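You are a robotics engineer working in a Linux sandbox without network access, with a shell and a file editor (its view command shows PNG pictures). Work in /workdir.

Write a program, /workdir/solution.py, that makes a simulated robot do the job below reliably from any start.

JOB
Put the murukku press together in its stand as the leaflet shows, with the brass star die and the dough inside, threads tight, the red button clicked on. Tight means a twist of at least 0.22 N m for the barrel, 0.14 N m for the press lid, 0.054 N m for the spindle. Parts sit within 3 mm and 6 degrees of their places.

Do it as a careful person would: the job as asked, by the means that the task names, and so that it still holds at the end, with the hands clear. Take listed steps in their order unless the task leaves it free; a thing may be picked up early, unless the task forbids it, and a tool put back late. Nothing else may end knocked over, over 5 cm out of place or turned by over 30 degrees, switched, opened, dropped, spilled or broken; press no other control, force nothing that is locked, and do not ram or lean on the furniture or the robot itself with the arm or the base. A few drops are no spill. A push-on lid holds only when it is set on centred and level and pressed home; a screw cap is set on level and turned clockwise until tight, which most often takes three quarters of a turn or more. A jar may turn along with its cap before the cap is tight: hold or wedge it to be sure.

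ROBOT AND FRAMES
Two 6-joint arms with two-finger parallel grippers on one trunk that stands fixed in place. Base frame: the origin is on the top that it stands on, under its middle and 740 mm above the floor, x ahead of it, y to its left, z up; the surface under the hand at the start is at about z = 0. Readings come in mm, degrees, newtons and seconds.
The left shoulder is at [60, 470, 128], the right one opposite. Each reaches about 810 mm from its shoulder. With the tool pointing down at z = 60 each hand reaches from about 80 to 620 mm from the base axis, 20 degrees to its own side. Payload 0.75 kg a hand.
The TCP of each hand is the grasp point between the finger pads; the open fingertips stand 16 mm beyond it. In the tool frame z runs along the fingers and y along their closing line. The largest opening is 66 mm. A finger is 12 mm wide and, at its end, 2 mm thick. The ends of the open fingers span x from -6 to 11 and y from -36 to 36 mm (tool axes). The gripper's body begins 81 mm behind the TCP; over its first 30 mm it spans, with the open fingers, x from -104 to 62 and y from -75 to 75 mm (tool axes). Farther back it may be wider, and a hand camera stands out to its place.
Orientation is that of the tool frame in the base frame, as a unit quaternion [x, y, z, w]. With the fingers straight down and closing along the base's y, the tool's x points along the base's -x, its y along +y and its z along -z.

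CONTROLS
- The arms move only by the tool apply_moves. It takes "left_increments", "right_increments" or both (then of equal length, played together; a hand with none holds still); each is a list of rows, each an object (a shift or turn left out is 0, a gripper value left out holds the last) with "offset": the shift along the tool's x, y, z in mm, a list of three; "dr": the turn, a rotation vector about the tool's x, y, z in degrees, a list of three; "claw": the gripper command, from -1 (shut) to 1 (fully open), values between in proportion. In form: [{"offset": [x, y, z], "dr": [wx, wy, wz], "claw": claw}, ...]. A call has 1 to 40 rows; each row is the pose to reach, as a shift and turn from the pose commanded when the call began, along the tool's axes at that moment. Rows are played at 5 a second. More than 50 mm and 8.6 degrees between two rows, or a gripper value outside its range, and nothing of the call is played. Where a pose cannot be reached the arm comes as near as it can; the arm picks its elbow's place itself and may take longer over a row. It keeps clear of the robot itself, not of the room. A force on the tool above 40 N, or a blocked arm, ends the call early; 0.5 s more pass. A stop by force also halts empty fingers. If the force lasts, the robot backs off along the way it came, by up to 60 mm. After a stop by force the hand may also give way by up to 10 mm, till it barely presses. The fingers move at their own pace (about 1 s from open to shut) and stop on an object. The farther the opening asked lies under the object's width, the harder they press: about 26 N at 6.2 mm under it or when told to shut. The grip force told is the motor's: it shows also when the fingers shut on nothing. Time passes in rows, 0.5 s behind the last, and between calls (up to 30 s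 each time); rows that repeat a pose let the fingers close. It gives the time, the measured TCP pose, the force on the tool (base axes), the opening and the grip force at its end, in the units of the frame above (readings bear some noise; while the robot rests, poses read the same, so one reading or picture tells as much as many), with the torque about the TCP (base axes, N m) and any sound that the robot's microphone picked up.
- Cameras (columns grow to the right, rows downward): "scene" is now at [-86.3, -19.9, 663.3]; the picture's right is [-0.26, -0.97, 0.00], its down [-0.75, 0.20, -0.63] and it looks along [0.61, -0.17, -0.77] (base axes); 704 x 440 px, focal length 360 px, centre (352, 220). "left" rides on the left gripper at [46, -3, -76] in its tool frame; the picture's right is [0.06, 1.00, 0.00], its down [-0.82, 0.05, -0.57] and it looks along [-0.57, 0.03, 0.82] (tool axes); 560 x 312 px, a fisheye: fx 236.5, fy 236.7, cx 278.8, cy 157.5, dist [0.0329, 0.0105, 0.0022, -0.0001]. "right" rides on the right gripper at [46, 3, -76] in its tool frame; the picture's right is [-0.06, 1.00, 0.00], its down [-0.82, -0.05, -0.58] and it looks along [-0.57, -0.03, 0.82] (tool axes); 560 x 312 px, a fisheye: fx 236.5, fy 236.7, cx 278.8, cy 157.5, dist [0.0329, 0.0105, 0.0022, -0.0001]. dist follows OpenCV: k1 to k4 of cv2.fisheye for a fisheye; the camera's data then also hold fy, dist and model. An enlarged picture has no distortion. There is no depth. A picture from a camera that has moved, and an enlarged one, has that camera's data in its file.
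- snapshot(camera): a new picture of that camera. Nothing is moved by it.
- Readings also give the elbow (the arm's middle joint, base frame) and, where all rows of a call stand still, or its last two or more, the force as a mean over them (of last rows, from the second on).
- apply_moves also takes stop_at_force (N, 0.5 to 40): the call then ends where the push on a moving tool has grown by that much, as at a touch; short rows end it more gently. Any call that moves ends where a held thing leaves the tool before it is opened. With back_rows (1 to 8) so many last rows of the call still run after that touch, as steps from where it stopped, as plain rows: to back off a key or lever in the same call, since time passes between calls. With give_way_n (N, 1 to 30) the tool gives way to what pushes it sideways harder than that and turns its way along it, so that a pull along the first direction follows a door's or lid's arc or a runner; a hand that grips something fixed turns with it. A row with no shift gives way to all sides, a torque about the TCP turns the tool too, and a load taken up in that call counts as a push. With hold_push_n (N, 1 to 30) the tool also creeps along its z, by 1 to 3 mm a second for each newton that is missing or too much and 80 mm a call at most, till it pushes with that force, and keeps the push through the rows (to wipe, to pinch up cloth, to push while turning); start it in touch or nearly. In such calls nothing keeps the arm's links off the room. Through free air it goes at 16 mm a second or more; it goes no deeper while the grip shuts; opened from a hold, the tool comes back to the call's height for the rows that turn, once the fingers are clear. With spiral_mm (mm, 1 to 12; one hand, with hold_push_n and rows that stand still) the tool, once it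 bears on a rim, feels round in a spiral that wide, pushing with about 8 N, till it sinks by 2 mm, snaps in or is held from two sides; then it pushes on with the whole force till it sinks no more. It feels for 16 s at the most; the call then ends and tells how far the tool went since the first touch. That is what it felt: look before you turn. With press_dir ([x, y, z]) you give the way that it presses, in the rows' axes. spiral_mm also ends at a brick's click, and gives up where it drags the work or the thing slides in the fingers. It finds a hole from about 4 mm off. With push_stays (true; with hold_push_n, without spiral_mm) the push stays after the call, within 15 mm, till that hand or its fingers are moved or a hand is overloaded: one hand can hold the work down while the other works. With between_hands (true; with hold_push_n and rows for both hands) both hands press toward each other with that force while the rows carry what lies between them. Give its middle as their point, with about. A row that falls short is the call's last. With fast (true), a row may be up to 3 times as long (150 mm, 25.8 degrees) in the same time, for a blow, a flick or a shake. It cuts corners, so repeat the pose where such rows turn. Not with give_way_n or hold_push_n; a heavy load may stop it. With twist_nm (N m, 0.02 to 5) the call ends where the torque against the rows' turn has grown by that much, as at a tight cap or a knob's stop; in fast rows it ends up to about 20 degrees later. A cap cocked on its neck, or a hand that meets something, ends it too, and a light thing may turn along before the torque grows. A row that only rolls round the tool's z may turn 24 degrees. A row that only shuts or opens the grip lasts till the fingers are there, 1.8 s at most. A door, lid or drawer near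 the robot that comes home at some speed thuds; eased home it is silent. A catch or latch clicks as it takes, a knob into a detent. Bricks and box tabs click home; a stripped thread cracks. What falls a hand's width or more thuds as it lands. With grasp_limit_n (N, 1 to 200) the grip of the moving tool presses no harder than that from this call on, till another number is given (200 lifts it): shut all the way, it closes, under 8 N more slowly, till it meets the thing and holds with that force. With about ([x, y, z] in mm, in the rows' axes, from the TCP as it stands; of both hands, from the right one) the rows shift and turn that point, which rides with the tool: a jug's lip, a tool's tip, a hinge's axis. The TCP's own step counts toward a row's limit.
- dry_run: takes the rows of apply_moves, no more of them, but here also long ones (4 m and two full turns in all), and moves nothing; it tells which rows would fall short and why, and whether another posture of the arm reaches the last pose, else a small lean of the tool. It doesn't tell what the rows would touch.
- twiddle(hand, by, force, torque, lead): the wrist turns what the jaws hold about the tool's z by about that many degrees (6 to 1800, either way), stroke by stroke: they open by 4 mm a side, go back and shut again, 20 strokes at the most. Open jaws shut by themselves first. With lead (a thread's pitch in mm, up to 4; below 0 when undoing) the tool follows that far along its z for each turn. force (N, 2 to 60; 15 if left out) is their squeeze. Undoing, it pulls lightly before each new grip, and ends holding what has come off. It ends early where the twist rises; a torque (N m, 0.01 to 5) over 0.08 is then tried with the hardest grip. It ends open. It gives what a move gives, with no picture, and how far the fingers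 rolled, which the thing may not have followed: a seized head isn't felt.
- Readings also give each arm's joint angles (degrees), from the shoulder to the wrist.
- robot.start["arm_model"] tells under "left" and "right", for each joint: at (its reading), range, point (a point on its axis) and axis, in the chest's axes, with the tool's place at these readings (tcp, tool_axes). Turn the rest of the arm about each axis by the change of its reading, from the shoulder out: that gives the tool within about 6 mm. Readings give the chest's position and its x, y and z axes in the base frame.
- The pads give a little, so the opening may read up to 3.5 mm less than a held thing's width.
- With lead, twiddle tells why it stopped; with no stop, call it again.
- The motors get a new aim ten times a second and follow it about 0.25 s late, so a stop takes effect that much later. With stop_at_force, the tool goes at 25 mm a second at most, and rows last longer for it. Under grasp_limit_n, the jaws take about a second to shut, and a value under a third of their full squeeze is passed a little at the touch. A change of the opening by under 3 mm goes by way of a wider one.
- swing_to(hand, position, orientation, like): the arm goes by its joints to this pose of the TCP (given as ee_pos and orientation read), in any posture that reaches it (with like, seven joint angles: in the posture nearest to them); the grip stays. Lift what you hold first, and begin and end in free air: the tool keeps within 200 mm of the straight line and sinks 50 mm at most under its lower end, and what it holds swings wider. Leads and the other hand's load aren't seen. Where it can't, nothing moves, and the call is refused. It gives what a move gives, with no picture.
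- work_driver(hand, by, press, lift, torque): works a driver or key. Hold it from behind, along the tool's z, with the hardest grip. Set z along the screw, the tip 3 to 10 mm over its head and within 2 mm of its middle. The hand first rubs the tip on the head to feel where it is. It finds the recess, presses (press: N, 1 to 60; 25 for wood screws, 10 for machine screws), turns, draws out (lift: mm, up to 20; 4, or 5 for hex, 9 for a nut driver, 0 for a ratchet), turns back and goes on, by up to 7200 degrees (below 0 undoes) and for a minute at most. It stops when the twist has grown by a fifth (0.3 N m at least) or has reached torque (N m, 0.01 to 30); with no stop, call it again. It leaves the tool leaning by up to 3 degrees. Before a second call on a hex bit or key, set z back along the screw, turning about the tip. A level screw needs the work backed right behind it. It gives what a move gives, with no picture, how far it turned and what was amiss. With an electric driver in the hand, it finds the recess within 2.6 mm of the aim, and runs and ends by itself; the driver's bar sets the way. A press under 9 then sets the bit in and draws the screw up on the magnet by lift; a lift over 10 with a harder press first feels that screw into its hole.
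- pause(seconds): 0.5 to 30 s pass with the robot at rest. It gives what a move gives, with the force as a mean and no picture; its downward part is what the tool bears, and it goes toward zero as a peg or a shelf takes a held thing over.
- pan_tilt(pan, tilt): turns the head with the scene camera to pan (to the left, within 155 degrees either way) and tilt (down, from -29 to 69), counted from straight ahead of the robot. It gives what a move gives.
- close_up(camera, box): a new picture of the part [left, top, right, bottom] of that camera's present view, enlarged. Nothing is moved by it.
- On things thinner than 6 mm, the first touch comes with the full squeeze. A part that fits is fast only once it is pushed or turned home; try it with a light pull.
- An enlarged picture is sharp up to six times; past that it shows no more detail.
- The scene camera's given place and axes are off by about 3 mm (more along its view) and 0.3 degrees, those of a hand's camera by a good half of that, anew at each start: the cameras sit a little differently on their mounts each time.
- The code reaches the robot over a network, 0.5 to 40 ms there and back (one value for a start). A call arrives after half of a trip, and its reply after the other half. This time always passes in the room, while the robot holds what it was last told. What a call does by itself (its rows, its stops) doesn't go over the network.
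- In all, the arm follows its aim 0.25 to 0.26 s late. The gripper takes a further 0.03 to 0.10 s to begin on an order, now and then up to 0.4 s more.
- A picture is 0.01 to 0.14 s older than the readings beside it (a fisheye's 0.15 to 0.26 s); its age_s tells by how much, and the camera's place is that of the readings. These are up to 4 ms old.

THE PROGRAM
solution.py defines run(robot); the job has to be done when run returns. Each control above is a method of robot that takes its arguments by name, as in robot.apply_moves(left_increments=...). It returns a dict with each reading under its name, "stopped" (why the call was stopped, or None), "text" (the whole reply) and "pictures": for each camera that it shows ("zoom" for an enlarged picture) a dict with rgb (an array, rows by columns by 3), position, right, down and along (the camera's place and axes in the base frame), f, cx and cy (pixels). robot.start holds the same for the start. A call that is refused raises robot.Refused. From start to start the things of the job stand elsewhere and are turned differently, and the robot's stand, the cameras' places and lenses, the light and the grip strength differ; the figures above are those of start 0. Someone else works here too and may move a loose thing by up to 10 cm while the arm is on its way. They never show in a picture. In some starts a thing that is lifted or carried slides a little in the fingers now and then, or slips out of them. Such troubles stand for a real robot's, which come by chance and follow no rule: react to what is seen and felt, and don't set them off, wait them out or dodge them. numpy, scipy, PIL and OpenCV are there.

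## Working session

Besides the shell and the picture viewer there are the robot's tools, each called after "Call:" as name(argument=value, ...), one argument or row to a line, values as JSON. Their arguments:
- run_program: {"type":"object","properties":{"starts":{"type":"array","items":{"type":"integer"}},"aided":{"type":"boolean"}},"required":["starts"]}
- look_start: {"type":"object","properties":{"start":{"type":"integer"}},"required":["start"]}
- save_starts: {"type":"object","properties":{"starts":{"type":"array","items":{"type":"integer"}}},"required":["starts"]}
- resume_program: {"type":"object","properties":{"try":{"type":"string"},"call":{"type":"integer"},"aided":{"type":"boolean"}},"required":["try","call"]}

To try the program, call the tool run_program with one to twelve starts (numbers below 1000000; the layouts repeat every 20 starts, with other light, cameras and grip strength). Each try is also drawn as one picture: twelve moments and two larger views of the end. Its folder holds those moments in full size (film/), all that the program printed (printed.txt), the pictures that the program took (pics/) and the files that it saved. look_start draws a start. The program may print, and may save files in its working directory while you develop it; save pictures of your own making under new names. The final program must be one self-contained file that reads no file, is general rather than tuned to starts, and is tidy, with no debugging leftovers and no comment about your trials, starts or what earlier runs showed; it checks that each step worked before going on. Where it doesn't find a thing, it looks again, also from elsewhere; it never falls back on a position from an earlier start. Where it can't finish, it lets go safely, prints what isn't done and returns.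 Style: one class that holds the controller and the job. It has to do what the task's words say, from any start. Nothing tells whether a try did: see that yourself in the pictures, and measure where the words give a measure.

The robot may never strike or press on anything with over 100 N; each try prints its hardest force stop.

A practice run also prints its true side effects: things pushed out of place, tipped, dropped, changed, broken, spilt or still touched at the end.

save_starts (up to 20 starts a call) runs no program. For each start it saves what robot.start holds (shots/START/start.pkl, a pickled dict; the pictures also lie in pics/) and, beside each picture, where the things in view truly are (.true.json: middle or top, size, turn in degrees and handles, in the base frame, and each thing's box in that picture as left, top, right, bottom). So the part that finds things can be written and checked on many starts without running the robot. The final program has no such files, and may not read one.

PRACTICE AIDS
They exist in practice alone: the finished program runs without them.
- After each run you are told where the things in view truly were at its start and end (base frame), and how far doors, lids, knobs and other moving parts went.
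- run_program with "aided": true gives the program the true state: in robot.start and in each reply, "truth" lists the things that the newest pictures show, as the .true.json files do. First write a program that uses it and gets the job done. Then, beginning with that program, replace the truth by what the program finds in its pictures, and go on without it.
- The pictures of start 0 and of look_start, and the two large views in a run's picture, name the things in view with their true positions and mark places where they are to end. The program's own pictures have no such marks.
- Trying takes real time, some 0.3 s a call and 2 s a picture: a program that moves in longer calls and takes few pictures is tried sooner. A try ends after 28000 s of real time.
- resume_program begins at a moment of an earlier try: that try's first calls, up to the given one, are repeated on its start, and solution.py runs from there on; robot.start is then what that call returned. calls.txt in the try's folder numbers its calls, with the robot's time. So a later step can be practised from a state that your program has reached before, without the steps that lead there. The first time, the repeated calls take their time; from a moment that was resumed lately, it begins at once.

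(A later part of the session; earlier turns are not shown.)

```bash
cd /workdir && sed -n 520,960p press.py
```

```text
        merit = np.mean([edge_support(picture, seen(picture, local, draws), normals, max(2.0, 0.9 * width * scatter))
                         @ weight for picture, local, normals, scatter, weight in marks], axis=0)
        order = np.argsort(0.003 * (draws ** 2).sum(1) - merit)
        best = draws[order[0]]
        draws = np.repeat(draws[order[:int(width * 100)]], int(tries / width / 170), axis=0)
        draws += 0.8 * width * random.normal(size=draws.shape) * free * random.random((len(draws), 1))
    return frame @ from_vector(spread @ best) @ inv(frame)


def ramp(values, low, high):
    return np.clip((values - low) / (high - low), 0, 1)


def tint(picture, colour):
    """How much each pixel has that colour (0 to 1), judged against the pale ground."""
    if "tints" not in picture:
        logs = np.log(cv2.GaussianBlur(picture["rgb"], (0, 0), 1).astype(np.float32) + 6)
        some = logs[::6, ::6].reshape(-1, 3)
        red, green, blue = (logs - np.median(some[some[:, 1] > np.median(some[:, 1])], axis=0)).transpose(2, 0, 1)
        warm, rich = red - green, green - blue
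        yellow = ramp(rich - warm, 0.08, 0.2) * ramp(warm, -0.2, -0.12)
        glare = ramp(picture["rgb"][..., 0].astype(np.float32), 235, 250)
        grey = ramp(np.abs(warm) + np.abs(rich), 0.3, 0.2)
        contrast = ramp(cv2.morphologyEx(green, cv2.MORPH_GRADIENT, np.ones((9, 9))), 0.1, 0.25)
        picture["tints"] = {
            "brass": yellow * np.maximum(0.3 + 0.7 * ramp(rich, 0.4, 0.6), glare),
            "pale": yellow * ramp(rich, 0.65, 0.45),
            "wood": ramp(warm, 0.15, 0.24) * ramp(rich, 0.08, 0.16) * ramp(rich - warm, 0.3, 0.15),
            "red": ramp(warm - rich, 0.25, 0.45),
            "glare": glare,
            "black": grey * ramp(green, -0.55, -0.75),
            "steel": cv2.dilate(ramp(blue - red, 0.03, 0.08) * ramp(green, -0.7, -0.45), np.ones((5, 5))) * contrast}
    return picture["tints"][colour]


def resampled(picture, lens, size):
    """A pinhole picture as another lens at the same place would give it."""
    scale = lens["f"] / picture["f"]
    offset = [lens[key] - 0.5 - scale * (picture[key] - 0.5) for key in ("cx", "cy")]
    return cv2.warpAffine(picture["rgb"], np.c_[scale * np.eye(2), offset], size, borderMode=cv2.BORDER_REPLICATE)


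def attitudes(name, tilt):
    """The ways in which a part may be turned when it is tipped by that tilt."""
    yaws = range(0, 360, 10 if name in ("crank", "spindle") else 20) if tilt % 180 or name == "crank" else [0]
    spins = range(0, 60, 20 if tilt % 180 else 10) if name in ("cup", "stand") else [0]
    return [turn(2, yaw) @ turn(0, tilt) @ turn(2, spin) for yaw, spin in itertools.product(yaws, spins)]


def end_over_end(name, pose):
    return pose @ shift(0, 0, SKINS[name][:, 2].max()) @ turn(0, 180)


def tipped(name, axis, degrees):
    """How a part lies over a place when it is tipped about a level axis and rests on its lowest point."""
    lean = from_vector(np.r_[0, 0, 0, np.radians(degrees) * axis])
    body = carry(lean, SKINS[name])
    return shift(*-body[:, :2].mean(0), -body[:, 2].min()) @ lean if degrees else lean


def outline_of(picture, camera, corners):
    return cv2.convexHull(project(picture, camera, corners).astype(np.float32))[:, 0]


def sample(image, pixels):
    at = np.round(pixels).astype(int)
    return image[np.clip(at[..., 1], 0, image.shape[0] - 1), np.clip(at[..., 0], 0, image.shape[1] - 1)]


def slide_over(picture, camera, name, pose, moves, free):
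    """How well a part's edges and colour are met (about 0 to 1) when its image is moved by each of the moves.

    Only the free pixels count, and for the colour only those without glare.
    """
    points, directions = visible_edges(picture, camera, SHAPES[name], pose, spacing=7.0)
    if len(points) < 8:
        return np.zeros(len(moves))
    pixels, normals = edge_normals(picture, camera, points, directions)
    core = carry(pose, CORES[name])
    inner = project(picture, camera, core)
    rim = outline_of(picture, camera, carry(pose, corners_of(painted(name))))
    rim = np.vstack([rim, (rim + np.roll(rim, 1, 0)) / 2]) - inner.mean(0)
    margin = 3 * picture["f"] / np.linalg.norm(core[0] - camera[:3, 3])
    halo = inner.mean(0) + rim * (1 + margin / np.linalg.norm(rim, axis=1, keepdims=True))

    pixels, inner, halo = (places + moves[:, None] for places in (pixels, inner, halo))

    def mean(values, counted):
        return (values * counted).sum(1) / (0.8 * counted + 0.2).sum(1)

    colour = tint(picture, COLOURS[name])
    telling = np.maximum(sample(colour, inner), 1 - sample(tint(picture, "glare"), inner))
    edges = mean(edge_support(picture, pixels, normals, 3), sample(free, pixels))
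    fill = mean(sample(colour, inner), sample(free, inner) * telling)
    spill = mean(sample(colour, halo), sample(free, halo))
    return edges * fill * (1 - 0.7 * spill) / 0.6


# ---------------------------------------------------------------- the job

BOARD_TOP = 12.0
PINCH = np.array([3.0, 0.0, 12.0])      # where the finger ends hold a thing, in the tool frame
ANY, SIXTHS, FLATS = range(0, 360, 10), range(0, 360, 60), range(30, 360, 60)
FITTINGS = {"leaflet": (233, 200, 0), "mat": (-100, -150, 0), "holder": (20, -250, 0), "pedestal": (30, 250, 0),
            "ribbon die": (30, 170, 12), "sev die": (30, 330, 12)}      # on the board, from the stand


def hold(height, width, sides=ANY, x=0.0):
    """Where a part is pinched, how wide it is there and from which headings."""
    return SimpleNamespace(site=shift(x, 0, height), width=width, sides=sides)


def step(onto, rest, hover, down, sunk, grasp, toppled, turns=ANY, steepest=50, righting=None, squeeze=200, lean=5,
         match=0.72):
    """How a part goes in. rest is where its foot comes to lie over the stand's foot; from there it is aimed at the
    height hover, lowered toward down and taken as entered below sunk. toppled lists the tilts it may be found at;
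    lean is the tilt in degrees that it may seem to have in its place, match the share of its edges that a close
    look has to bear out.
    """
    return SimpleNamespace(**locals())


def thread(height, depth, opening, pitch, travel, stop, tight):
    """Where the fingers turn a part, the rise in twist that ends a stroke, and the twist that is read, with the
    wrist's friction of about 0.11 N m in it, when the part is surely tight.
    """
    return SimpleNamespace(**locals())


STEPS = {
    "cup": step("stand", 18, 14, 4, 7, hold(18, 54, FLATS), (18, 90, 180), SIXTHS, 40, hold(10, 54, FLATS)),
    "star die": step("cup", 31, 17, None, None, hold(1, 47), (20,), steepest=30, lean=10),
    "barrel": step("cup", 40, 6, -1, 2.5, hold(80, 48), (90,), righting=hold(62, 48)),
    "dough": step("barrel", 34, 100, 66, 82, hold(52, 38), (90,), righting=hold(38, 38), squeeze=12, lean=15),
    "piston": step("barrel", 94, 39, 20, 28, hold(24, 16), (20, 40, 120), ANY, 40, hold(5, 41), lean=10),
    "lid": step("barrel", 125, 7, -1, 2.5, hold(22.5, 22), (22, 95, 141, 180), righting=hold(7, 57)),
    "spindle": step("lid", 147, 3, -2, 2.5, hold(65, 22), (84,), steepest=60),
    "crank": step("spindle", 203, 26, 16, 19.5, hold(7, 22, [0]), (88, -88), SIXTHS, 30, hold(29, 23, x=64),
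                  lean=12, match=0.6),
    "button": step("spindle", 215, 14, 4, 7.5, hold(10, 18), (90, 135, 180), righting=hold(6, 18), lean=12,
                   match=0.87),
}
THREADS = {"barrel": thread(75, 5, 64, 2.0, 6, 0.12, 0.41), "lid": thread(4, 8, 66, 2.0, 6, 0.10, 0.34),
           "spindle": thread(61, -8, 36, 4.0, 16, 0.05, 0.24)}
RUN_HOME = 0.26         # N m of twist that the wrist's friction alone never reads
FIRST_TURN = 44.0       # degrees by which the hand that brings the spindle starts its thread


class PressAssembler:
    """Drives the robot and does the job. A step that does not go as planned raises a RuntimeError."""

    def __init__(self, robot):
        self.robot = robot
        self.things = {}
        self.built = ["stand"]
        self.turned = dict.fromkeys(STEPS, 0.0)
        self.fast = set()           # parts that may be joined to the press, and must not be pulled
        self.guessed = False        # whether the barrel has lain on its side, so that its foot is a guess
        self.dead_ends = []         # poses of parts that a close look has refuted, or that allow no grip
        self.taken_from = {}
        self.arms = {hand: SimpleNamespace(error=np.zeros(18), doubt=np.diag(np.r_[LASTING, PASSING] ** 2), joints=None,
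                                           slack=np.zeros(6), mount=None, held=None, grip=None, width=0.0, parked=False)
                     for hand in SIDE}
        self.lenses = robot.start["pictures"]
        self.note(robot.start)
        for hand, arm in self.arms.items():
            arm.mount = inv(self.pose(hand)) @ camera_pose(self.lenses[hand])

    # ------------------------------------------------------------ moving

    def note(self, reply):
        """Take in the readings of a reply."""
        self.reply = reply
        for hand, arm in self.arms.items():
            read = shift(*reply[hand + "_ee_pos"])
            read[:3, :3] = Rotation.from_quat(reply[hand + "_orientation"]).as_matrix()
            joints = joints_for(hand, read)
            if arm.joints is not None:
                way = np.abs(joints - arm.joints) @ LEVER
                self.forget(hand, np.exp(-way / 200), min(way / 8, 0.4))
            arm.joints, arm.opening = joints, reply[hand + "_gripper_width"]
            if arm.held == "button" and any(sound in reply["text"] for sound in ("snap", "click")):
                self.fast.add("button")
            if arm.held == "button" and "heard: pop" in reply["text"]:
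                self.fast.discard("button")
        return reply

    def forget(self, hand, kept, fresh):
        """Let the passing part of the arm's error, the play in its gears, fade and take on new doubt."""
        arm, fade = self.arms[hand], np.repeat([1.0, kept], 9)
        arm.error = arm.error * fade
        arm.doubt = arm.doubt * np.outer(fade, fade)
        arm.doubt[9:, 9:] += np.diag(PASSING ** 2) * max(1 - kept ** 2, fresh ** 2)

    def pose(self, hand, more=0.0):
        """Where the tool truly is, as well as that is known."""
        arm = self.arms[hand]
        error = arm.error[:9] + arm.error[9:] + more
        return shift(*error[6:]) @ tool_pose(hand, arm.joints + error[:6])

    def reading(self, hand, pose):
        """What the joints read when the tool is truly at pose."""
        error = self.arms[hand].error[:9] + self.arms[hand].error[9:]
        return joints_for(hand, shift(*-error[6:]) @ pose) - error[:6]

    def belief(self, hand):
        """The tool's pose as an unknown to be fitted; its gain leads from the fit back to the arm's error."""
        arm, link = self.arms[hand], unknown(self.pose(hand))
        effect = np.array([to_vector(inv(link.pose) @ self.pose(hand, 0.01 * step)) / 0.01 for step in np.eye(9)]).T
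        effect = np.c_[effect, effect]
        link.spread = np.linalg.cholesky(effect @ arm.doubt @ effect.T + leeway(0.1, 0.02) ** 2)
        link.gain = np.linalg.solve(link.spread, effect @ arm.doubt).T
        return link

    def learn(self, hand, link):
        arm = self.arms[hand]
        arm.error = arm.error + link.gain @ surprise(link)
        arm.doubt = arm.doubt - link.gain @ (np.eye(6) - link.doubt) @ link.gain.T

    def move(self, hand, *goals, speed=40.0, opening=None, touch=False):
        """Go through the goals on straight lines, at speed mm a row; touch tells that the hand may be held up."""
        path = [self.pose(hand)]
        for goal in goals:
            mm, degrees = apart(path[-1], goal)
            count = int(np.ceil(max(mm / speed, degrees / min(7.0, max(2.0, speed / 4)), 1)))
            path += [between(path[-1], goal, k / count) for k in range(1, count + 1)]
        if apart(path[-2], path[-1])[0] > 12:
            path.insert(-1, between(path[-2], path[-1], 0.75))
        self.play(hand, [self.reading(hand, pose) for pose in path[1:]], opening, touch)

    def play(self, hand, steps, opening=None, touch=False):
        """Go through joint readings, aiming past the joints' friction. The arm's slack is how far its aim leads."""
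        arm = self.arms[hand]
        before, last, slack = arm.joints, arm.joints, np.clip(arm.slack, -MOST_SLACK, MOST_SLACK)
        aim = last_aim = tool_pose(hand, before + arm.slack)
        rows = []
        for joints in steps:
            moving = np.abs(joints - last) * LEVER > 0.2
            slack = np.where(moving, np.sign(joints - last) * STICTION, slack)
            last = np.where(moving, joints, last)
            goal = tool_pose(hand, joints + slack)
            mm, degrees = apart(last_aim, goal)
            count = int(np.ceil(max(mm / 49, degrees / 8.4, 1)))
            for k in range(1, count + 1):
                change = to_vector(inv(aim) @ between(last_aim, goal, k / count))
                rows.append({"offset": change[:3].tolist(), "dr": np.degrees(change[3:]).tolist()})
            last_aim = goal
        if len(rows) > 40:
            self.play(hand, steps[:len(steps) // 2], opening, True)
            return self.play(hand, steps[len(steps) // 2:], opening, touch)
        if opening is not None:
            rows[0]["claw"] = float(np.clip(opening / 33 - 1, -1, 1))
        stopped = self.send(hand, rows)
        if arm.held and arm.opening < arm.width - 4:
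            raise RuntimeError(f"the {self.slipped(hand)} has slipped")
        if stopped:
            raise RuntimeError(f"the {hand} arm was {stopped}")
        cut_short = "out of reach" in self.reply["text"]
        touch = touch or self.reply[hand + "_wrist_force"][2] > HELD_UP
        arm.slack = np.zeros(6) if cut_short else steps[-1] + slack - arm.joints
        if cut_short or not touch:
            if apart(tool_pose(hand, steps[-1]), tool_pose(hand, arm.joints))[0] > 35:
                raise RuntimeError(f"the {hand} arm does not get where it should")
            unsure = 0.9 if np.abs(steps[-1] - before).max() > 8 else 0.5
            arm.slack = np.clip(arm.slack + unsure * (slack - arm.slack), -MOST_SLACK, MOST_SLACK)

    def slipped(self, hand):
        """Note that the held part has left the fingers, or hangs in them by its thin end; returns its name."""
        arm = self.arms[hand]
        name, arm.held = arm.held, None
        if name == "spindle" and arm.opening > 3:
            drop = (89 if arm.opening < 7 else 78) - carry(inv(arm.grip), PINCH)[2]
            arm.grip, arm.width = arm.grip @ shift(0, 0, -drop), arm.opening
            if (self.pose(hand) @ arm.grip)[2, 3] > BOARD_TOP + 22:
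                arm.held = name
        return name

    def send(self, hand, rows, **options):
        """Play rows as they are; returns why they were stopped, if they were."""
        arm = self.arms[hand]
        stopped = self.note(self.robot.apply_moves(**{hand + "_increments": rows}, **options))["stopped"]
        arm.parked = False
        if stopped:
            arm.slack = np.zeros(6)
        return stopped

    def calm(self, hand):
        """Wait till the arm is at rest, since a picture is older than the readings beside it."""
        arm = self.arms[hand]
        for _ in range(6):
            before, aim = self.pose(hand), arm.joints + arm.slack
            self.note(self.robot.pause(seconds=0.5))
            arm.slack = aim - arm.joints
            if apart(before, self.pose(hand))[0] < 0.5:
                break

    def settle(self, hand, goal, point=PINCH, within=0.6, height=2.0, tries=6):
        """Aim at the goal over again till the readings put a point of the hand there; tells whether they do."""
        for k in range(tries + 1):
            miss = carry(self.pose(hand), point) - carry(goal, point)
            if np.hypot(*miss[:2]) < within and abs(miss[2]) < height:
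                return True
            if k < tries:
                self.move(hand, goal, speed=8)
        return False

    @staticmethod
    def leaning(hand, joints, force):
        """The aim that makes an arm at these joint readings lean straight down with that force."""
        frames = link_frames(hand, joints)
        pinch = carry(frames[-1], PINCH)
        axes = [SIDE[hand] * frame[:3, 2] if k in (0, 3, 5) else frame[:3, 1] for k, frame in enumerate(frames)]
        torques = np.array([axis @ np.cross(pinch - frame[:3, 3], -UP) for axis, frame in zip(axes, frames)]) / 1000
        return joints + force * torques * GIVE

    def bear(self, hand, force):
        """Lean straight down with that force; 0 eases off."""
        self.play(hand, [self.leaning(hand, self.arms[hand].joints, force)] * 3, touch=True)

    def roll(self, hand, degrees, stride=24.0, **options):
        """Turn the last joint alone, clockwise; returns why it was stopped, if it was."""
        count = max(int(np.ceil(abs(degrees) / stride)), 1)
        return self.send(hand, [{"dr": [0, 0, degrees * k / count]} for k in range(1, count + 1)], **options)

    def rolled(self, hand):
        return SIDE[hand] * self.arms[hand].joints[5]

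    def jaws(self, hand, opening, **options):
        slack = self.arms[hand].slack
        self.send(hand, [{"claw": float(np.clip(opening / 33 - 1, -1, 1))}], **options)
        self.arms[hand].slack = slack

    # ------------------------------------------------------------ finding the parts

    def overview(self):
        """One sharp picture of the whole work place, pieced together from enlarged ones."""
        self.note(self.robot.pan_tilt(pan=0, tilt=57))
        wide = self.wide_picture("scene")
        height, width = wide["rgb"].shape[:2]
        whole = dict(wide, rgb=np.zeros((2 * height, 3 * width, 3), np.uint8), f=1150.0, cx=1.5 * width, cy=height)
        for row, column in np.ndindex(2, 3):
            tile = dict(f=whole["f"], cx=whole["cx"] - column * width, cy=whole["cy"] - row * height)
            corners = np.array([[0, 0], [width, height]]) - [tile["cx"], tile["cy"]]
            frame = corners * wide["f"] / tile["f"] + [wide["cx"], wide["cy"]] + [[-1], [2]]
            zoom = self.robot.close_up(camera="scene", box=[int(v) for v in frame.ravel()])["pictures"]["zoom"]
            sharp, blurred = (resampled(picture, tile, (width, height)) for picture in (zoom, wide))
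            gain = np.median((blurred[::8, ::8] + 1.0) / (sharp[::8, ::8] + 1.0), axis=(0, 1))
            top, left = row * height, column * width
            whole["rgb"][top:top + height, left:left + width] = np.minimum(sharp * gain, 255)
        return whole

    def survey(self):
        """Find the board, with all that is fixed on it, and the loose parts from the head's camera."""
        for hand in SIDE:
            self.park(hand)
        picture = self.overview()
        self.find_parts(picture, self.find_board(picture))

    def find_board(self, picture):
        """Fit the board and the stand, when they are not yet known, and the camera's true pose, which is returned."""
        camera, known = unknown(camera_pose(picture), (3, 3, 5), 0.3), "board" in self.things
        if known:
            board, stand = (unknown(self.things[name]) for name in ("board", "stand"))
        else:
            merit, pose = self.spot(picture, camera.pose, "stand", [0])
            if merit < 0.25:
                raise RuntimeError("the stand is not in sight")
            board = unknown(shift(*pose[:3, 3]), (8, 8, 0), (0, 0, 8))
            self.shake_down([picture], [camera], board, {"board": (SHAPES["board"], [board])}, [])
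            stand = unknown(board.prior @ turn(2, yaw_of(board.pose) + 30), (6, 6, 0), (0, 0, 1.5))
        bodies = {name: (SHAPES[name], [board, shift(*offset)]) for name, offset in FITTINGS.items()}
        bodies.update(board=(SHAPES["board"], [board]), stand=(SHAPES["stand"], [stand]))
        screens = [(*bodies["leaflet"], 8.0)]
        marks = {name: body for name, body in bodies.items() if name != "leaflet"}
        if fit_edges([picture], [camera], marks, screens, (10, 8, 6, 4, 3, 2, 1.5, 1.5))["board"][0] < 0.5:
            raise RuntimeError("the board is not in sight")
        if not known:
            self.things = {name: product(chain) for name, (_, chain) in bodies.items()}
            self.things["spindle"] = self.things["holder"]
            self.things["star die"] = self.things["pedestal"] @ shift(0, 0, 12)
        return camera.pose

    def find_parts(self, picture, camera, names=None):
        """Look for loose parts: where they were last seen, then all over, the plainest first.

        One that is out of sight keeps its last known pose.
        """
        missing = list(names or (name for name in STEPS if name not in self.built))
        before = {name: self.things.pop(name) for name in missing if name in self.things}
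        for name, pose in before.items():
            merit, pose = self.refined(picture, camera, name, pose, self.free_pixels(picture, camera))
            if merit > 0.4:
                self.things[name] = pose
                missing.remove(name)
        for toppled, least in ((False, 0.7), (True, 0.3)):
            found = {}
            while missing:
                for name in missing:
                    if name not in found:
                        found[name] = self.spot(picture, camera, name, (0, *STEPS[name].toppled) if toppled else (0,))
                best = max(missing, key=lambda name: found[name][0])
                if found[best][0] < least:
                    break
                self.things[best] = found[best][1]
                missing.remove(best)
                found = {name: (merit, pose) for name, (merit, pose) in found.items()
                         if pose is None or apart(pose, self.things[best])[0] > 150}
        self.things.update({name: before[name] for name in missing if name in before})

    def search(self, name):
        """Look for a part from the head, then in its place in the press, then from each hand."""
        if name in self.taken_from:
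            self.things[name] = self.taken_from.pop(name)
        self.survey()
        if name not in self.things:
            self.things[name] = self.rest(name)
            self.view(self.nearer_hand(), self.things[name], STEPS[name].hover)
            self.sighted(self.nearer_hand(), name, 3)
        for hand, (y, heading) in itertools.product(SIDE, ((250, 45), (400, 0), (120, 90))):
            if name not in self.things:
                self.clear_for(hand)
                self.travel(hand, shift(300, -y * SIDE[hand], 200) @ pointing(heading * SIDE[hand], 0))
                self.look(hand)
                self.find_parts(self.seen, self.pose(hand) @ self.arms[hand].mount, [name])
        if name not in self.things:
            raise RuntimeError(f"the {name} is not in sight")

    def view(self, hand, pose, height):
        """Take a hand to where its camera looks steeply down on a place from well over that height."""
        outward = np.degrees(np.arctan2(*(pose[:3, 3] - shoulder(hand))[1::-1]))
        self.clear_for(hand)
        self.travel(hand, self.leaned(hand, shift(*pose[:3, 3] + (height + 55) * UP) @ pointing(outward, -10), PINCH))

    def sighted(self, hand, name, loose):
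        """Whether a look shows the part about where it is thought to be; if not, that thought is given up."""
        try:
            self.look(hand, name, loose)
        except RuntimeError:
            return False
        return True
```

```bash
cd /workdir && sed -n 960,1380p press.py
```

```text
    def look_round(self, hand, name, pose):
        """Look for a part near a pose at which the hand's camera has just missed it."""
        camera = self.pose(hand) @ self.arms[hand].mount
        around = pose[:3, 3] + list(itertools.product((-70, 70), (-70, 70), (0, 30)))
        self.find_parts(self.close_picture(hand, camera, around), camera, [name])
        self.dead_ends.append((name, pose))

    def ground(self, points):
        """The height of what lies fixed under each point."""
        heights = np.zeros(len(points))
        for name in ("board", "mat", "pedestal", "stand"):
            if name in self.things:
                local = carry(inv(self.things[name]), points) * [1, 1, 0]
                for solid in SHAPES[name]:
                    low, high = solid.corners[:, 2].min(), solid.corners[:, 2].max()
                    over = inside([SimpleNamespace(**{**vars(solid), "hole": False})], local + (low + high) / 2 * UP)
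                    heights[over] = self.things[name][2, 3] + (low if solid.hole else high)
        return heights if "board" in self.things else heights + BOARD_TOP

    def resting(self, picture, camera, name, attitude, pixel):
        """The pose of a part that rests in that attitude with the middle of its colour seen at the pixel."""
        middle, body = carry(attitude, CORES[name].mean(0)), carry(attitude, np.vstack([SKINS[name], CORES[name]]))
        z = middle[2] - body[:, 2].min() + BOARD_TOP
        for _ in range(3):
            foot = at_height(picture, camera, pixel, z) - middle
            z += (self.ground(body + foot) - (body + foot)[:, 2]).max()
        return shift(*at_height(picture, camera, pixel, z) - middle) @ attitude

    def free_pixels(self, picture, camera):
        """Where a picture is not taken up by things that are already known."""
        free = np.ones(picture["rgb"].shape[:2], np.uint8)
        for name, pose in self.things.items():
            for solid in SHAPES[name] if name not in ("board", "mat", "pedestal", "stand") else ():
                corners = carry(pose, solid.corners)
                if not solid.hole and (carry(inv(camera), corners)[:, 2] > 20).all():
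                    outline = np.clip(outline_of(picture, camera, corners), -1e4, 1e4).astype(np.int32)
                    cv2.fillConvexPoly(free, outline, 0)
        return cv2.erode(free, np.ones((5, 5), np.uint8))

    def spot(self, picture, camera, name, tilts):
        """How well a part is met where it fits the picture best, tipped by one of the tilts, and its pose there."""
        free, size = self.free_pixels(picture, camera), np.ptp(CORES[name], axis=0).max()
        patches = (tint(picture, COLOURS[name]) * free > 0.5).astype(np.uint8)
        patches = cv2.morphologyEx(patches, cv2.MORPH_OPEN, np.ones((3, 3)))
        _, _, boxes, centres = cv2.connectedComponentsWithStats(patches)
        found = {tilt: [] for tilt in tilts}
        for (left, top, width, height, area), centre in zip(boxes[1:], centres[1:]):
            place = at_height(picture, camera, centre, BOARD_TOP)
            scale = picture["f"] / np.linalg.norm(place - camera[:3, 3])
            if area < 0.04 * (size * scale) ** 2 or max(width, height) > 250 * scale or not 0 < place[0] < 750:
                continue
            pace = max(3, int(size * scale / 20))
            moves = np.mgrid[left - 2 * pace:left + width + 2 * pace:pace, top - 2 * pace:top + height + 2 * pace:pace]
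            moves = moves.reshape(2, -1).T - centre
            for tilt in tilts:
                for attitude in attitudes(name, tilt):
                    pose = self.resting(picture, camera, name, attitude, centre)
                    merit = slide_over(picture, camera, name, pose, moves, free)
                    found[tilt].append((merit.max(), attitude, centre + moves[merit.argmax()]))
        fits = [self.refined(picture, camera, name, self.resting(picture, camera, name, attitude, pixel), free)
                for tilt in tilts for _, attitude, pixel in sorted(found[tilt], key=lambda one: -one[0])[:4]]
        return max(fits, key=lambda one: one[0], default=(0.0, None))

    def refined(self, picture, camera, name, pose, free):
        """A part's pose fitted to the picture, with its merit; unlikely poses and dead ends count less."""
        middle, upright = CORES[name].mean(0), tilt_of(pose) < 3
        link = unknown(pose @ shift(*middle), *(((4, 4, 0.1), (0, 0, 8)) if upright else (3, 8)))
        bodies = {name: (SHAPES[name], [link, shift(*-middle)])}
        screens = [(SHAPES[other], [place], 1.0) for other, place in self.things.items() if other != "board"]
        met, _ = fit_edges([picture], [camera], bodies, screens, (4, 3, 2, 2, 1.5, 1))[name]
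        pose = product(bodies[name][1])
        refuted = sum(other == name and np.abs(carry(place, middle) - carry(pose, middle)).max() < 12
                      and place[:3, 2] @ pose[:3, 2] > 0.97 for other, place in self.dead_ends)
        merit = met * slide_over(picture, camera, name, pose, np.zeros((1, 2)), free)[0]
        return merit * (1 if upright else 0.85 if tilt_of(pose) < 105 else 0.65) * 0.6 ** refuted, pose

    # ------------------------------------------------------------ looking with a hand

    def wide_picture(self, camera):
        return dict(self.robot.snapshot(camera=camera)["pictures"][camera])

    def close_picture(self, camera, pose, points):
        """An enlarged picture round the points from a camera that stands at pose."""
        lens = self.lenses[camera]
        height, width = lens["rgb"].shape[:2]
        pixels = np.clip(project(lens, pose, points), 0, [width, height])
        middle = (pixels.min(0) + pixels.max(0)) / 2
        half = np.maximum((pixels.max(0) - pixels.min(0)) / 2 + 0.03 * lens["f"], 0.1 * lens["f"])
        frame = np.r_[np.maximum(middle - half, 0), np.minimum(middle + half, [width, height])]
        return dict(self.robot.close_up(camera=camera, box=[int(v) for v in frame])["pictures"]["zoom"])

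    def calibrate_mount(self, hand):
        """Find how the camera sits on the hand from the outline of its own fingers."""
        arm = self.arms[hand]
        outline = finger_outline(arm.opening)
        picture = self.close_picture(hand, arm.mount, np.array([[3, -45, 10], [3, 45, 10], [-20, 0, -20.0]]))
        edges = visible_edges(picture, arm.mount, outline, np.eye(4))
        found = best_move([(picture, [edges])], arm.mount, np.eye(4), leeway(2.5, 0))
        mount = unknown(arm.mount, 2.0, 0.2)
        mount.pose = inv(found) @ arm.mount
        met, _ = fit_edges([picture], [mount], {"fingers": (outline, [])}, [], (2, 1.5, 1, 1, 0.6, 0.6))["fingers"]
        if met > 0.6:
            arm.mount = mount.pose
        return met > 0.6

    def look(self, hand, focus=None, loose=0.0, wide=True, slid=0.6):
        """Find the hand's true pose, that of the focus and that of the held part from the hand's camera.

        The focus may be loose mm off its known place, the held part slid mm off its known grip.
        """
        self.calm(hand)
        arm, tool = self.arms[hand], self.belief(hand)
        eye = [tool, arm.mount]
        bodies = {name: (SHAPES[name], self.loose_pose(name, loose if name == focus else None))
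                  for name in self.things if name != "leaflet"}
        screens = [(SHAPES["leaflet"], [self.things["leaflet"]], 8.0), (fingers(arm.opening), [tool], 1.2)]
        load = [(SHAPES[arm.held], [tool, arm.grip], 1.0 + slid)] if arm.held else []
        pictures = []
        if wide:
            pictures.append(self.wide_picture(hand))
            self.shake_down(pictures, eye, tool, bodies, screens + load)
            fit_edges(pictures, eye, bodies, screens + load, (4, 3, 2, 2))
        if focus:
            subject = carry(self.things[focus], self.telling_points(focus))
            if arm.held:
                subject = np.vstack([subject, carry(tool.pose @ arm.grip, self.telling_points(arm.held, True))])
            pictures.append(self.close_picture(hand, product(eye), subject))
        press = [(*body, 0.0) for name, body in bodies.items() if name in self.built]
        if arm.held:
            held = self.fit_grip(hand, pictures[-1], tool, screens + press, slid)
            load = [(*held[arm.held], 1.0)]
        if focus and loose:
            self.shake_down(pictures[-1:], eye, bodies[focus][1][0], {focus: bodies[focus]}, screens + load + press)
        elif focus:
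            self.shake_down(pictures, eye, tool, bodies, screens + load)
        if arm.held:
            bodies.update(held)
        met = fit_edges(pictures, eye, bodies, screens, (2, 1.5, 1.2, 1, 0.8, 0.6, 0.6))
        self.seen = pictures[-1]
        if focus in STEPS and focus not in self.built and met[focus][0] < STEPS[focus].match:
            del self.things[focus]
            raise RuntimeError(f"the {focus} is not where it was")
        if focus in self.built and met[focus][0] < 0.4 and met[focus][1] > 100:
            raise RuntimeError(f"the {focus} is not seen in its place")
        if arm.held and met[arm.held][0] < 0.5:
            raise RuntimeError(f"the {arm.held} has shifted in the fingers")
        self.learn(hand, tool)
        if focus and loose:
            self.things[focus] = product(bodies[focus][1])
        if arm.held:
            arm.grip = product(held[arm.held][1][1:])

    def fit_grip(self, hand, picture, tool, screens, slid):
        """The held part as a body to be fitted; a wider slide counts only where it meets the picture clearly better."""
        arm, best = self.arms[hand], (-1.0, None)
        for mm in (slid, 3.0, 8.0):
            pinch = unknown(shift(*PINCH), (mm, 0.4, mm), 0.5 + mm * np.array([1, 2, 1]))
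            chain = [tool.pose, pinch, shift(*-PINCH) @ arm.grip]
            eye, body = [tool.pose @ arm.mount], {arm.held: (SHAPES[arm.held], chain)}
            self.shake_down([picture], eye, pinch, body, screens)
            met, _ = fit_edges([picture], eye, body, screens, (1.5, 1, 0.6))[arm.held]
            if met > best[0] + 0.15:
                best = met, {arm.held: (SHAPES[arm.held], [tool, *chain[1:]])}
            if best[0] > 0.75:
                break
        return best[1]

    @staticmethod
    def shake_down(pictures, eye, link, bodies, screens):
        """Search one unknown link, in the eye's chain or in the bodies', over all its leeway."""
        camera, poses = product(eye), {name: product(chain) for name, (_, chain) in bodies.items()}
        blinds = [(shape, product(chain), margin) for shape, chain, margin in screens]
        views = [(picture, [visible_edges(picture, camera, shape, poses[name], blinds + [
            (bodies[other][0], poses[other], -0.15) for other in bodies if other != name], spacing=7.0)
            for name, (shape, _) in bodies.items()]) for picture in pictures]
        chain = eye if link is eye[0] else next(iter(bodies.values()))[1]
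        frame = product(chain[:[id(one) for one in chain].index(id(link)) + 1])
        move = best_move(views, camera, frame, 1.3 * link.spread)
        link.pose = link.pose @ inv(frame) @ (inv(move) if chain is eye else move) @ frame

    def loose_pose(self, name, loose):
        """A thing's pose as a chain to be fitted; without loose it serves as a landmark."""
        pose, middle = self.things[name], SKINS[name].mean(0) * [0, 0, 1]
        if loose:
            spin = 2 * loose if name in ("cup", "crank") else 0
            return [unknown(pose @ shift(*middle), loose, (1.5 * loose, 1.5 * loose, spin)), shift(*-middle)]
        if loose == 0 or name in self.built:
            return [unknown(pose, 0.2, (0.1, 0.1, 0.5))]
        if tilt_of(pose) > 1:
            return [unknown(pose, 1.5, 3)]
        return [unknown(pose, (1, 1, 0.1), (0, 0, 0.2 if name == "board" else 2))]

    @staticmethod
    def telling_points(name, held=False):
        """The part of a thing that a close look should take in."""
        points = SKINS[name]
        if name == "stand":
            return points[points[:, 2] > 20]
        if name == "crank":
            return points[points[:, 0] < 30] if held else points
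        return points if held else points[points[:, 2] > points[:, 2].max() - 40]

    def reversed_end(self, hand, name):
        """Turn a part's known pose end over end if the last picture clearly fits that better; tells whether."""
        eye, fits = [self.pose(hand) @ self.arms[hand].mount], []
        screens = [(fingers(self.arms[hand].opening), [self.pose(hand)], 1.2)]
        for pose in (self.things[name], end_over_end(name, self.things[name])):
            link = unknown(pose, 2, 2)
            body = {name: (SHAPES[name], [link])}
            self.shake_down([self.seen], eye, link, body, screens)
            fits.append((fit_edges([self.seen], eye, body, screens, (1.5, 1, 0.6, 0.6))[name][0], link.pose))
        if fits[1][0] > fits[0][0] + 0.06:
            self.things[name] = fits[1][1]
        return self.things[name] is fits[1][1]

    def find_flats(self, hand):
        """Find how the spindle's hexagon is turned, in the picture just taken or else from another side."""
        for _ in range(4):
            shape, spin = SHAPES["spindle"], unknown(np.eye(4), 0.2, (0, 0, 18))
            spindle, tool = self.things["spindle"], self.pose(hand)
            eye, bodies = [tool @ self.arms[hand].mount], {"flats": (shape[3:5], [spindle, spin])}
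            screens = [(shape[5:], [spindle], 0.3), (fingers(self.arms[hand].opening), [tool], 1.2)]
            self.shake_down([self.seen], eye, spin, bodies, screens)
            if fit_edges([self.seen], eye, bodies, screens, (0.6, 0.4, 0.4, 0.3))["flats"][0] > 0.8:
                self.things["spindle"] = spindle @ turn(2, yaw_of(spin.pose))
                return
            self.roll(hand, 25)
            self.look(hand, "spindle")
        raise RuntimeError("the spindle's hexagon is not seen")

    # ------------------------------------------------------------ planning

    def strain(self, hand, pose):
        """What a pose costs the arm; infinite where it is out of reach."""
        joints = self.reading(hand, pose)
        room = np.minimum(joints - JOINT_LOW, JOINT_HIGH - joints)
        if room.min() < 0:
            return np.inf
        return np.maximum(1 - room / [10, 10, 15, 80, 10, 50], 0).sum() + (joints[3] / 60) ** 2 + (joints[5] / 150) ** 2

    def floor(self, points):
        """The height of the board or the table under each point, erring on the high side."""
        if "board" not in self.things:
            return np.full(len(points), BOARD_TOP)
        return BOARD_TOP * inside(SHAPES["board"], carry(inv(self.things["board"]), points) * [1, 1, 0] - UP, 6.0)

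    def off_floor(self, pose, opening, spare, most):
        """A tool pose lifted, by most mm at the most, till the fingertips stay spare mm over the floor."""
        tips = carry(pose, np.vstack([finger.corners[:4] for finger in fingers(round(opening))]))
        return shift(0, 0, np.clip(spare - (tips[:, 2] - self.floor(tips)).min(), 0, most)) @ pose

    def obstacles(self, but=None):
        """Points all over the things that stand in the way."""
        return np.vstack([TRUNK] + [carry(pose, SKINS[name]) for name, pose in self.things.items()
                                    if name not in ("board", "mat", but)])

    def clearance(self, hand, pose, opening, points, load=None):
        """Roughly the gap in mm from the hand, with its forearm and its load, to the points and the floor."""
        forearm = link_frames(hand, joints_for(hand, pose))[3]
        parts = [(solid, pose) for solid in fingers(round(opening)) + PALM] + [(FOREARM, forearm)]
        if load:
            parts.append((WRAPS[load[0]], pose @ load[1]))
        gap = 30.0
        for k, (solid, frame) in enumerate(parts):
            corners = carry(frame, solid.corners)
            near = points[((points > corners.min(0) - 30) & (points < corners.max(0) + 30)).all(1)]
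            if len(near):
                gap = min(gap, (carry(inv(frame), near) @ solid.planes[:, :3].T + solid.planes[:, 3]).max(1).min())
            if corners[:, 2].min() < BOARD_TOP + 35:
                height = (corners[:, 2] - self.floor(corners)).min()
                gap = min(gap, 4 * height + 10 if k < 2 else height - 3)
        return gap

    def raised(self, hand, pose, z):
        """The pose lifted to at least z, and drawn in as far as the reach demands."""
        pose = shift(0, 0, max(z - pose[2, 3], 0)) @ pose
        inward = shoulder(hand) - (pose[:3, 3] - 200 * pose[:3, 2])
        inward = shift(*(5 * inward[:2] / np.linalg.norm(inward[:2])))
        for _ in range(60):
            joints = self.reading(hand, pose)
            if joints[2] > JOINT_LOW[2] and joints[4] < JOINT_HIGH[4]:
                break
            pose = inward @ pose
        return pose

    def leaned(self, hand, pose, point):
        """The pose leaned away from the shoulder about a point of the tool, as far as the reach demands."""
        pivot = carry(pose, point)
        outward = np.degrees(np.arctan2(*(pivot - shoulder(hand))[1::-1]))
        nudge = shift(*pivot) @ turn(2, outward) @ turn(1, -0.5) @ turn(2, -outward) @ shift(*-pivot)
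        for _ in range(60):
            if self.reading(hand, pose)[2] > JOINT_LOW[2] - 4:
                break
            pose = nudge @ pose
        return pose

    def travel(self, hand, goal, opening=None):
        """Go to the goal on the lowest arc that clears everything."""
        arm, start, points = self.arms[hand], self.pose(hand), self.obstacles()
        load = (arm.held, arm.grip) if arm.held else None
        width, best = max(arm.opening, opening or 0), (-np.inf, None)
        for z in np.arange(min(start[2, 3], goal[2, 3], 390), 400, 25):
            ends = [joints_for(hand, self.raised(hand, pose, z)) for pose in (start, goal)]
            count = 2 + int(np.abs(ends[1] - ends[0]) @ LEVER / 45)
            arc = [tool_pose(hand, joints) for joints in np.linspace(*ends, count)]
            gap = min(self.clearance(hand, pose, width, points, load) for pose in arc)
            if gap > best[0] + 1:
                best = gap, arc
            if gap >= 20:
                break
        self.move(hand, *best[1], goal, opening=opening)

    def cheapest(self, hand, name, choices, opening, sweep=0.0):
        """Of (tool pose, part pose) choices for gripping or releasing, the cheapest: its cost and its index.

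        The arm has to be able to turn the part by sweep degrees to either side.
        """
        others = self.obstacles(but=name)
        strains = [self.strain(hand, tool) for tool, _ in choices]
        best = np.inf, None
        for k in np.argsort(strains):
            if strains[k] >= best[0]:
                break
            tool, place = choices[k]
            backed, points = tool @ shift(0, 0, -45), np.vstack([others, carry(place, SKINS[name])])
            swept = [place @ shift(0, 0, 35) @ turn(2, angle) @ inv(place) @ tool for angle in (-sweep, sweep) if angle]
            cost = max(self.strain(hand, pose) for pose in (tool, backed, shift(0, 0, 25) @ tool, *swept))
            if cost < best[0]:
                way_in = [self.raised(hand, backed, z) for z in np.arange(backed[2, 3] + 40, points[:, 2].max(), 40)]
                gap = min(self.clearance(hand, pose, opening, points) for pose in (tool, backed, *way_in))
                if gap > 1:
                    best = min(best, (cost + 3 * max(1 - gap / 12, 0), k), key=lambda one: one[0])
        return best

    def plan_carry(self, name, source, places, grasp, pitches, tip=0):
        """The cheapest way for one hand to take a part from source to one of the places, tipped by tip degrees."""
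        best, opening = SimpleNamespace(cost=np.inf), self.gape(grasp.width)
        spare = min(3.0, grasp.site[2, 3] / 3)
        families = [[side] for side in grasp.sides] if len(grasp.sides) < 3 or grasp.site[0, 3] else [grasp.sides]
        for pitch, hand in itertools.product(sorted(pitches, key=lambda pitch: abs(pitch - 10)), SIDE):
            slant = (abs(pitch - 10) / 25) ** 2
            for sides in families:
                if slant >= best.cost:
                    break
                tools = [source @ grasp.site @ pointing(side, pitch) @ shift(*-PINCH) for side in sides]
                tools = [self.off_floor(tool, opening, spare, 7) for tool in tools if tilt_of(tool) > 100]
                taking, k = self.cheapest(hand, name, [(tool, source) for tool in tools], opening)
                if slant + taking < best.cost:
                    grip = inv(tools[k]) @ source
                    ends = np.array(places) @ tipped(name, grip[1, :3], np.sign(pitch) * tip)
                    setting, k = self.cheapest(hand, name, [(end @ inv(grip), end) for end in ends],
                                               opening - 8, FIRST_TURN / 2 * (name == "spindle"))
                    if slant + taking + setting < best.cost:
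                        best = SimpleNamespace(cost=slant + taking + setting, hand=hand, grip=grip, place=ends[k],
                                               width=grasp.width)
        return best

    @staticmethod
    def gape(width):
        return min(width + 22, 66)

    def rest(self, name):
        """Where a part lies when it has been put in, before it is screwed down."""
        frame = self.things["stand"] @ shift(0, 0, STEPS[name].rest)
        return frame @ turn(2, yaw_of(inv(frame) @ self.things["spindle"])) if name == "crank" else frame

    def places_aside(self, name):
        """Poses for a part on a free patch of the board, as near to both arms as there is one."""
        if name == "spindle":
            return [self.things["holder"] @ shift(0, 0, 28) @ turn(2, yaw) for yaw in ANY]
        points = np.vstack([self.obstacles(but=name), carry(self.things["mat"], SKINS["mat"])])
        spots = carry(self.things["board"], np.mgrid[-160:100:20, -300:300:20, 0:1].reshape(3, -1).T)
        room = np.array([np.linalg.norm((points - spot)[:, :2], axis=1).min() for spot in spots])
        room[self.ground(spots) > BOARD_TOP + 1] = 0
        far = np.max([np.linalg.norm(spots - shoulder(hand), axis=1) for hand in SIDE], axis=0)
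        spot = spots[np.argmin(far + 8 * np.maximum(75 - room, 0))]
        centre = shift(-32 if name == "crank" else 0)
        return [shift(*spot) @ turn(2, yaw) @ centre for yaw in ANY]

    def foot_inward(self, pose):
        """The barrel's ends look alike; when it lies, the one that is nearer to the stand is tried as its foot."""
        return min(pose, end_over_end("barrel", pose), key=lambda one: apart(one, self.things["stand"])[0])

    def plan_relay(self, name, places):
        """The plan that stands a part up at one of the places.

        One that is upside down is let go as near to upright as the hand allows, and falls onto its foot or its side.
        """
        how, source = STEPS[name], self.things[name]
        for tip in (0, 30, 45, 60, 75, 90) if tilt_of(source) > 105 else (0,):
            pitches = range(-60 - tip, 61 + tip, 10)
            relays = [self.plan_carry(name, source, places, grasp, pitches, tip)
                      for grasp in (how.righting, how.grasp) if grasp]
            relay = min(relays, key=lambda one: one.cost)
            if relay.cost < np.inf:
                break
        return relay

    def plan_bringing(self, name):
        """The plan that takes a part to its place; where that is awkward, one that first stands it up elsewhere."""
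        if name == "barrel" and tilt_of(self.things[name]) > 45:
            self.things[name], self.guessed = self.foot_inward(self.things[name]), True
        how, source = STEPS[name], self.things[name]
        places = [self.rest(name) @ shift(0, 0, how.hover) @ turn(2, yaw) for yaw in how.turns]
        pitches = range(0, how.steepest + 1, 10)
        plan = self.plan_carry(name, source, places, how.grasp, pitches)
        if plan.cost > 7:
            aside = self.places_aside(name)
            if name == "crank":
                costs = [self.plan_carry(name, place, places, how.grasp, pitches).cost for place in aside[::2]]
                aside = [place for place, cost in zip(aside[::2], costs) if cost <= min(costs) + 1.5]
            relay = self.plan_relay(name, aside)
            if relay.cost < np.inf and (plan.cost == np.inf or apart(source, relay.place)[0] > 80):
                return relay, False
        if plan.cost == np.inf:
            self.dead_ends.append((name, self.things.pop(name)))
            raise RuntimeError(f"there is no way to grip the {name}")
        return plan, True

    # ------------------------------------------------------------ handling
```

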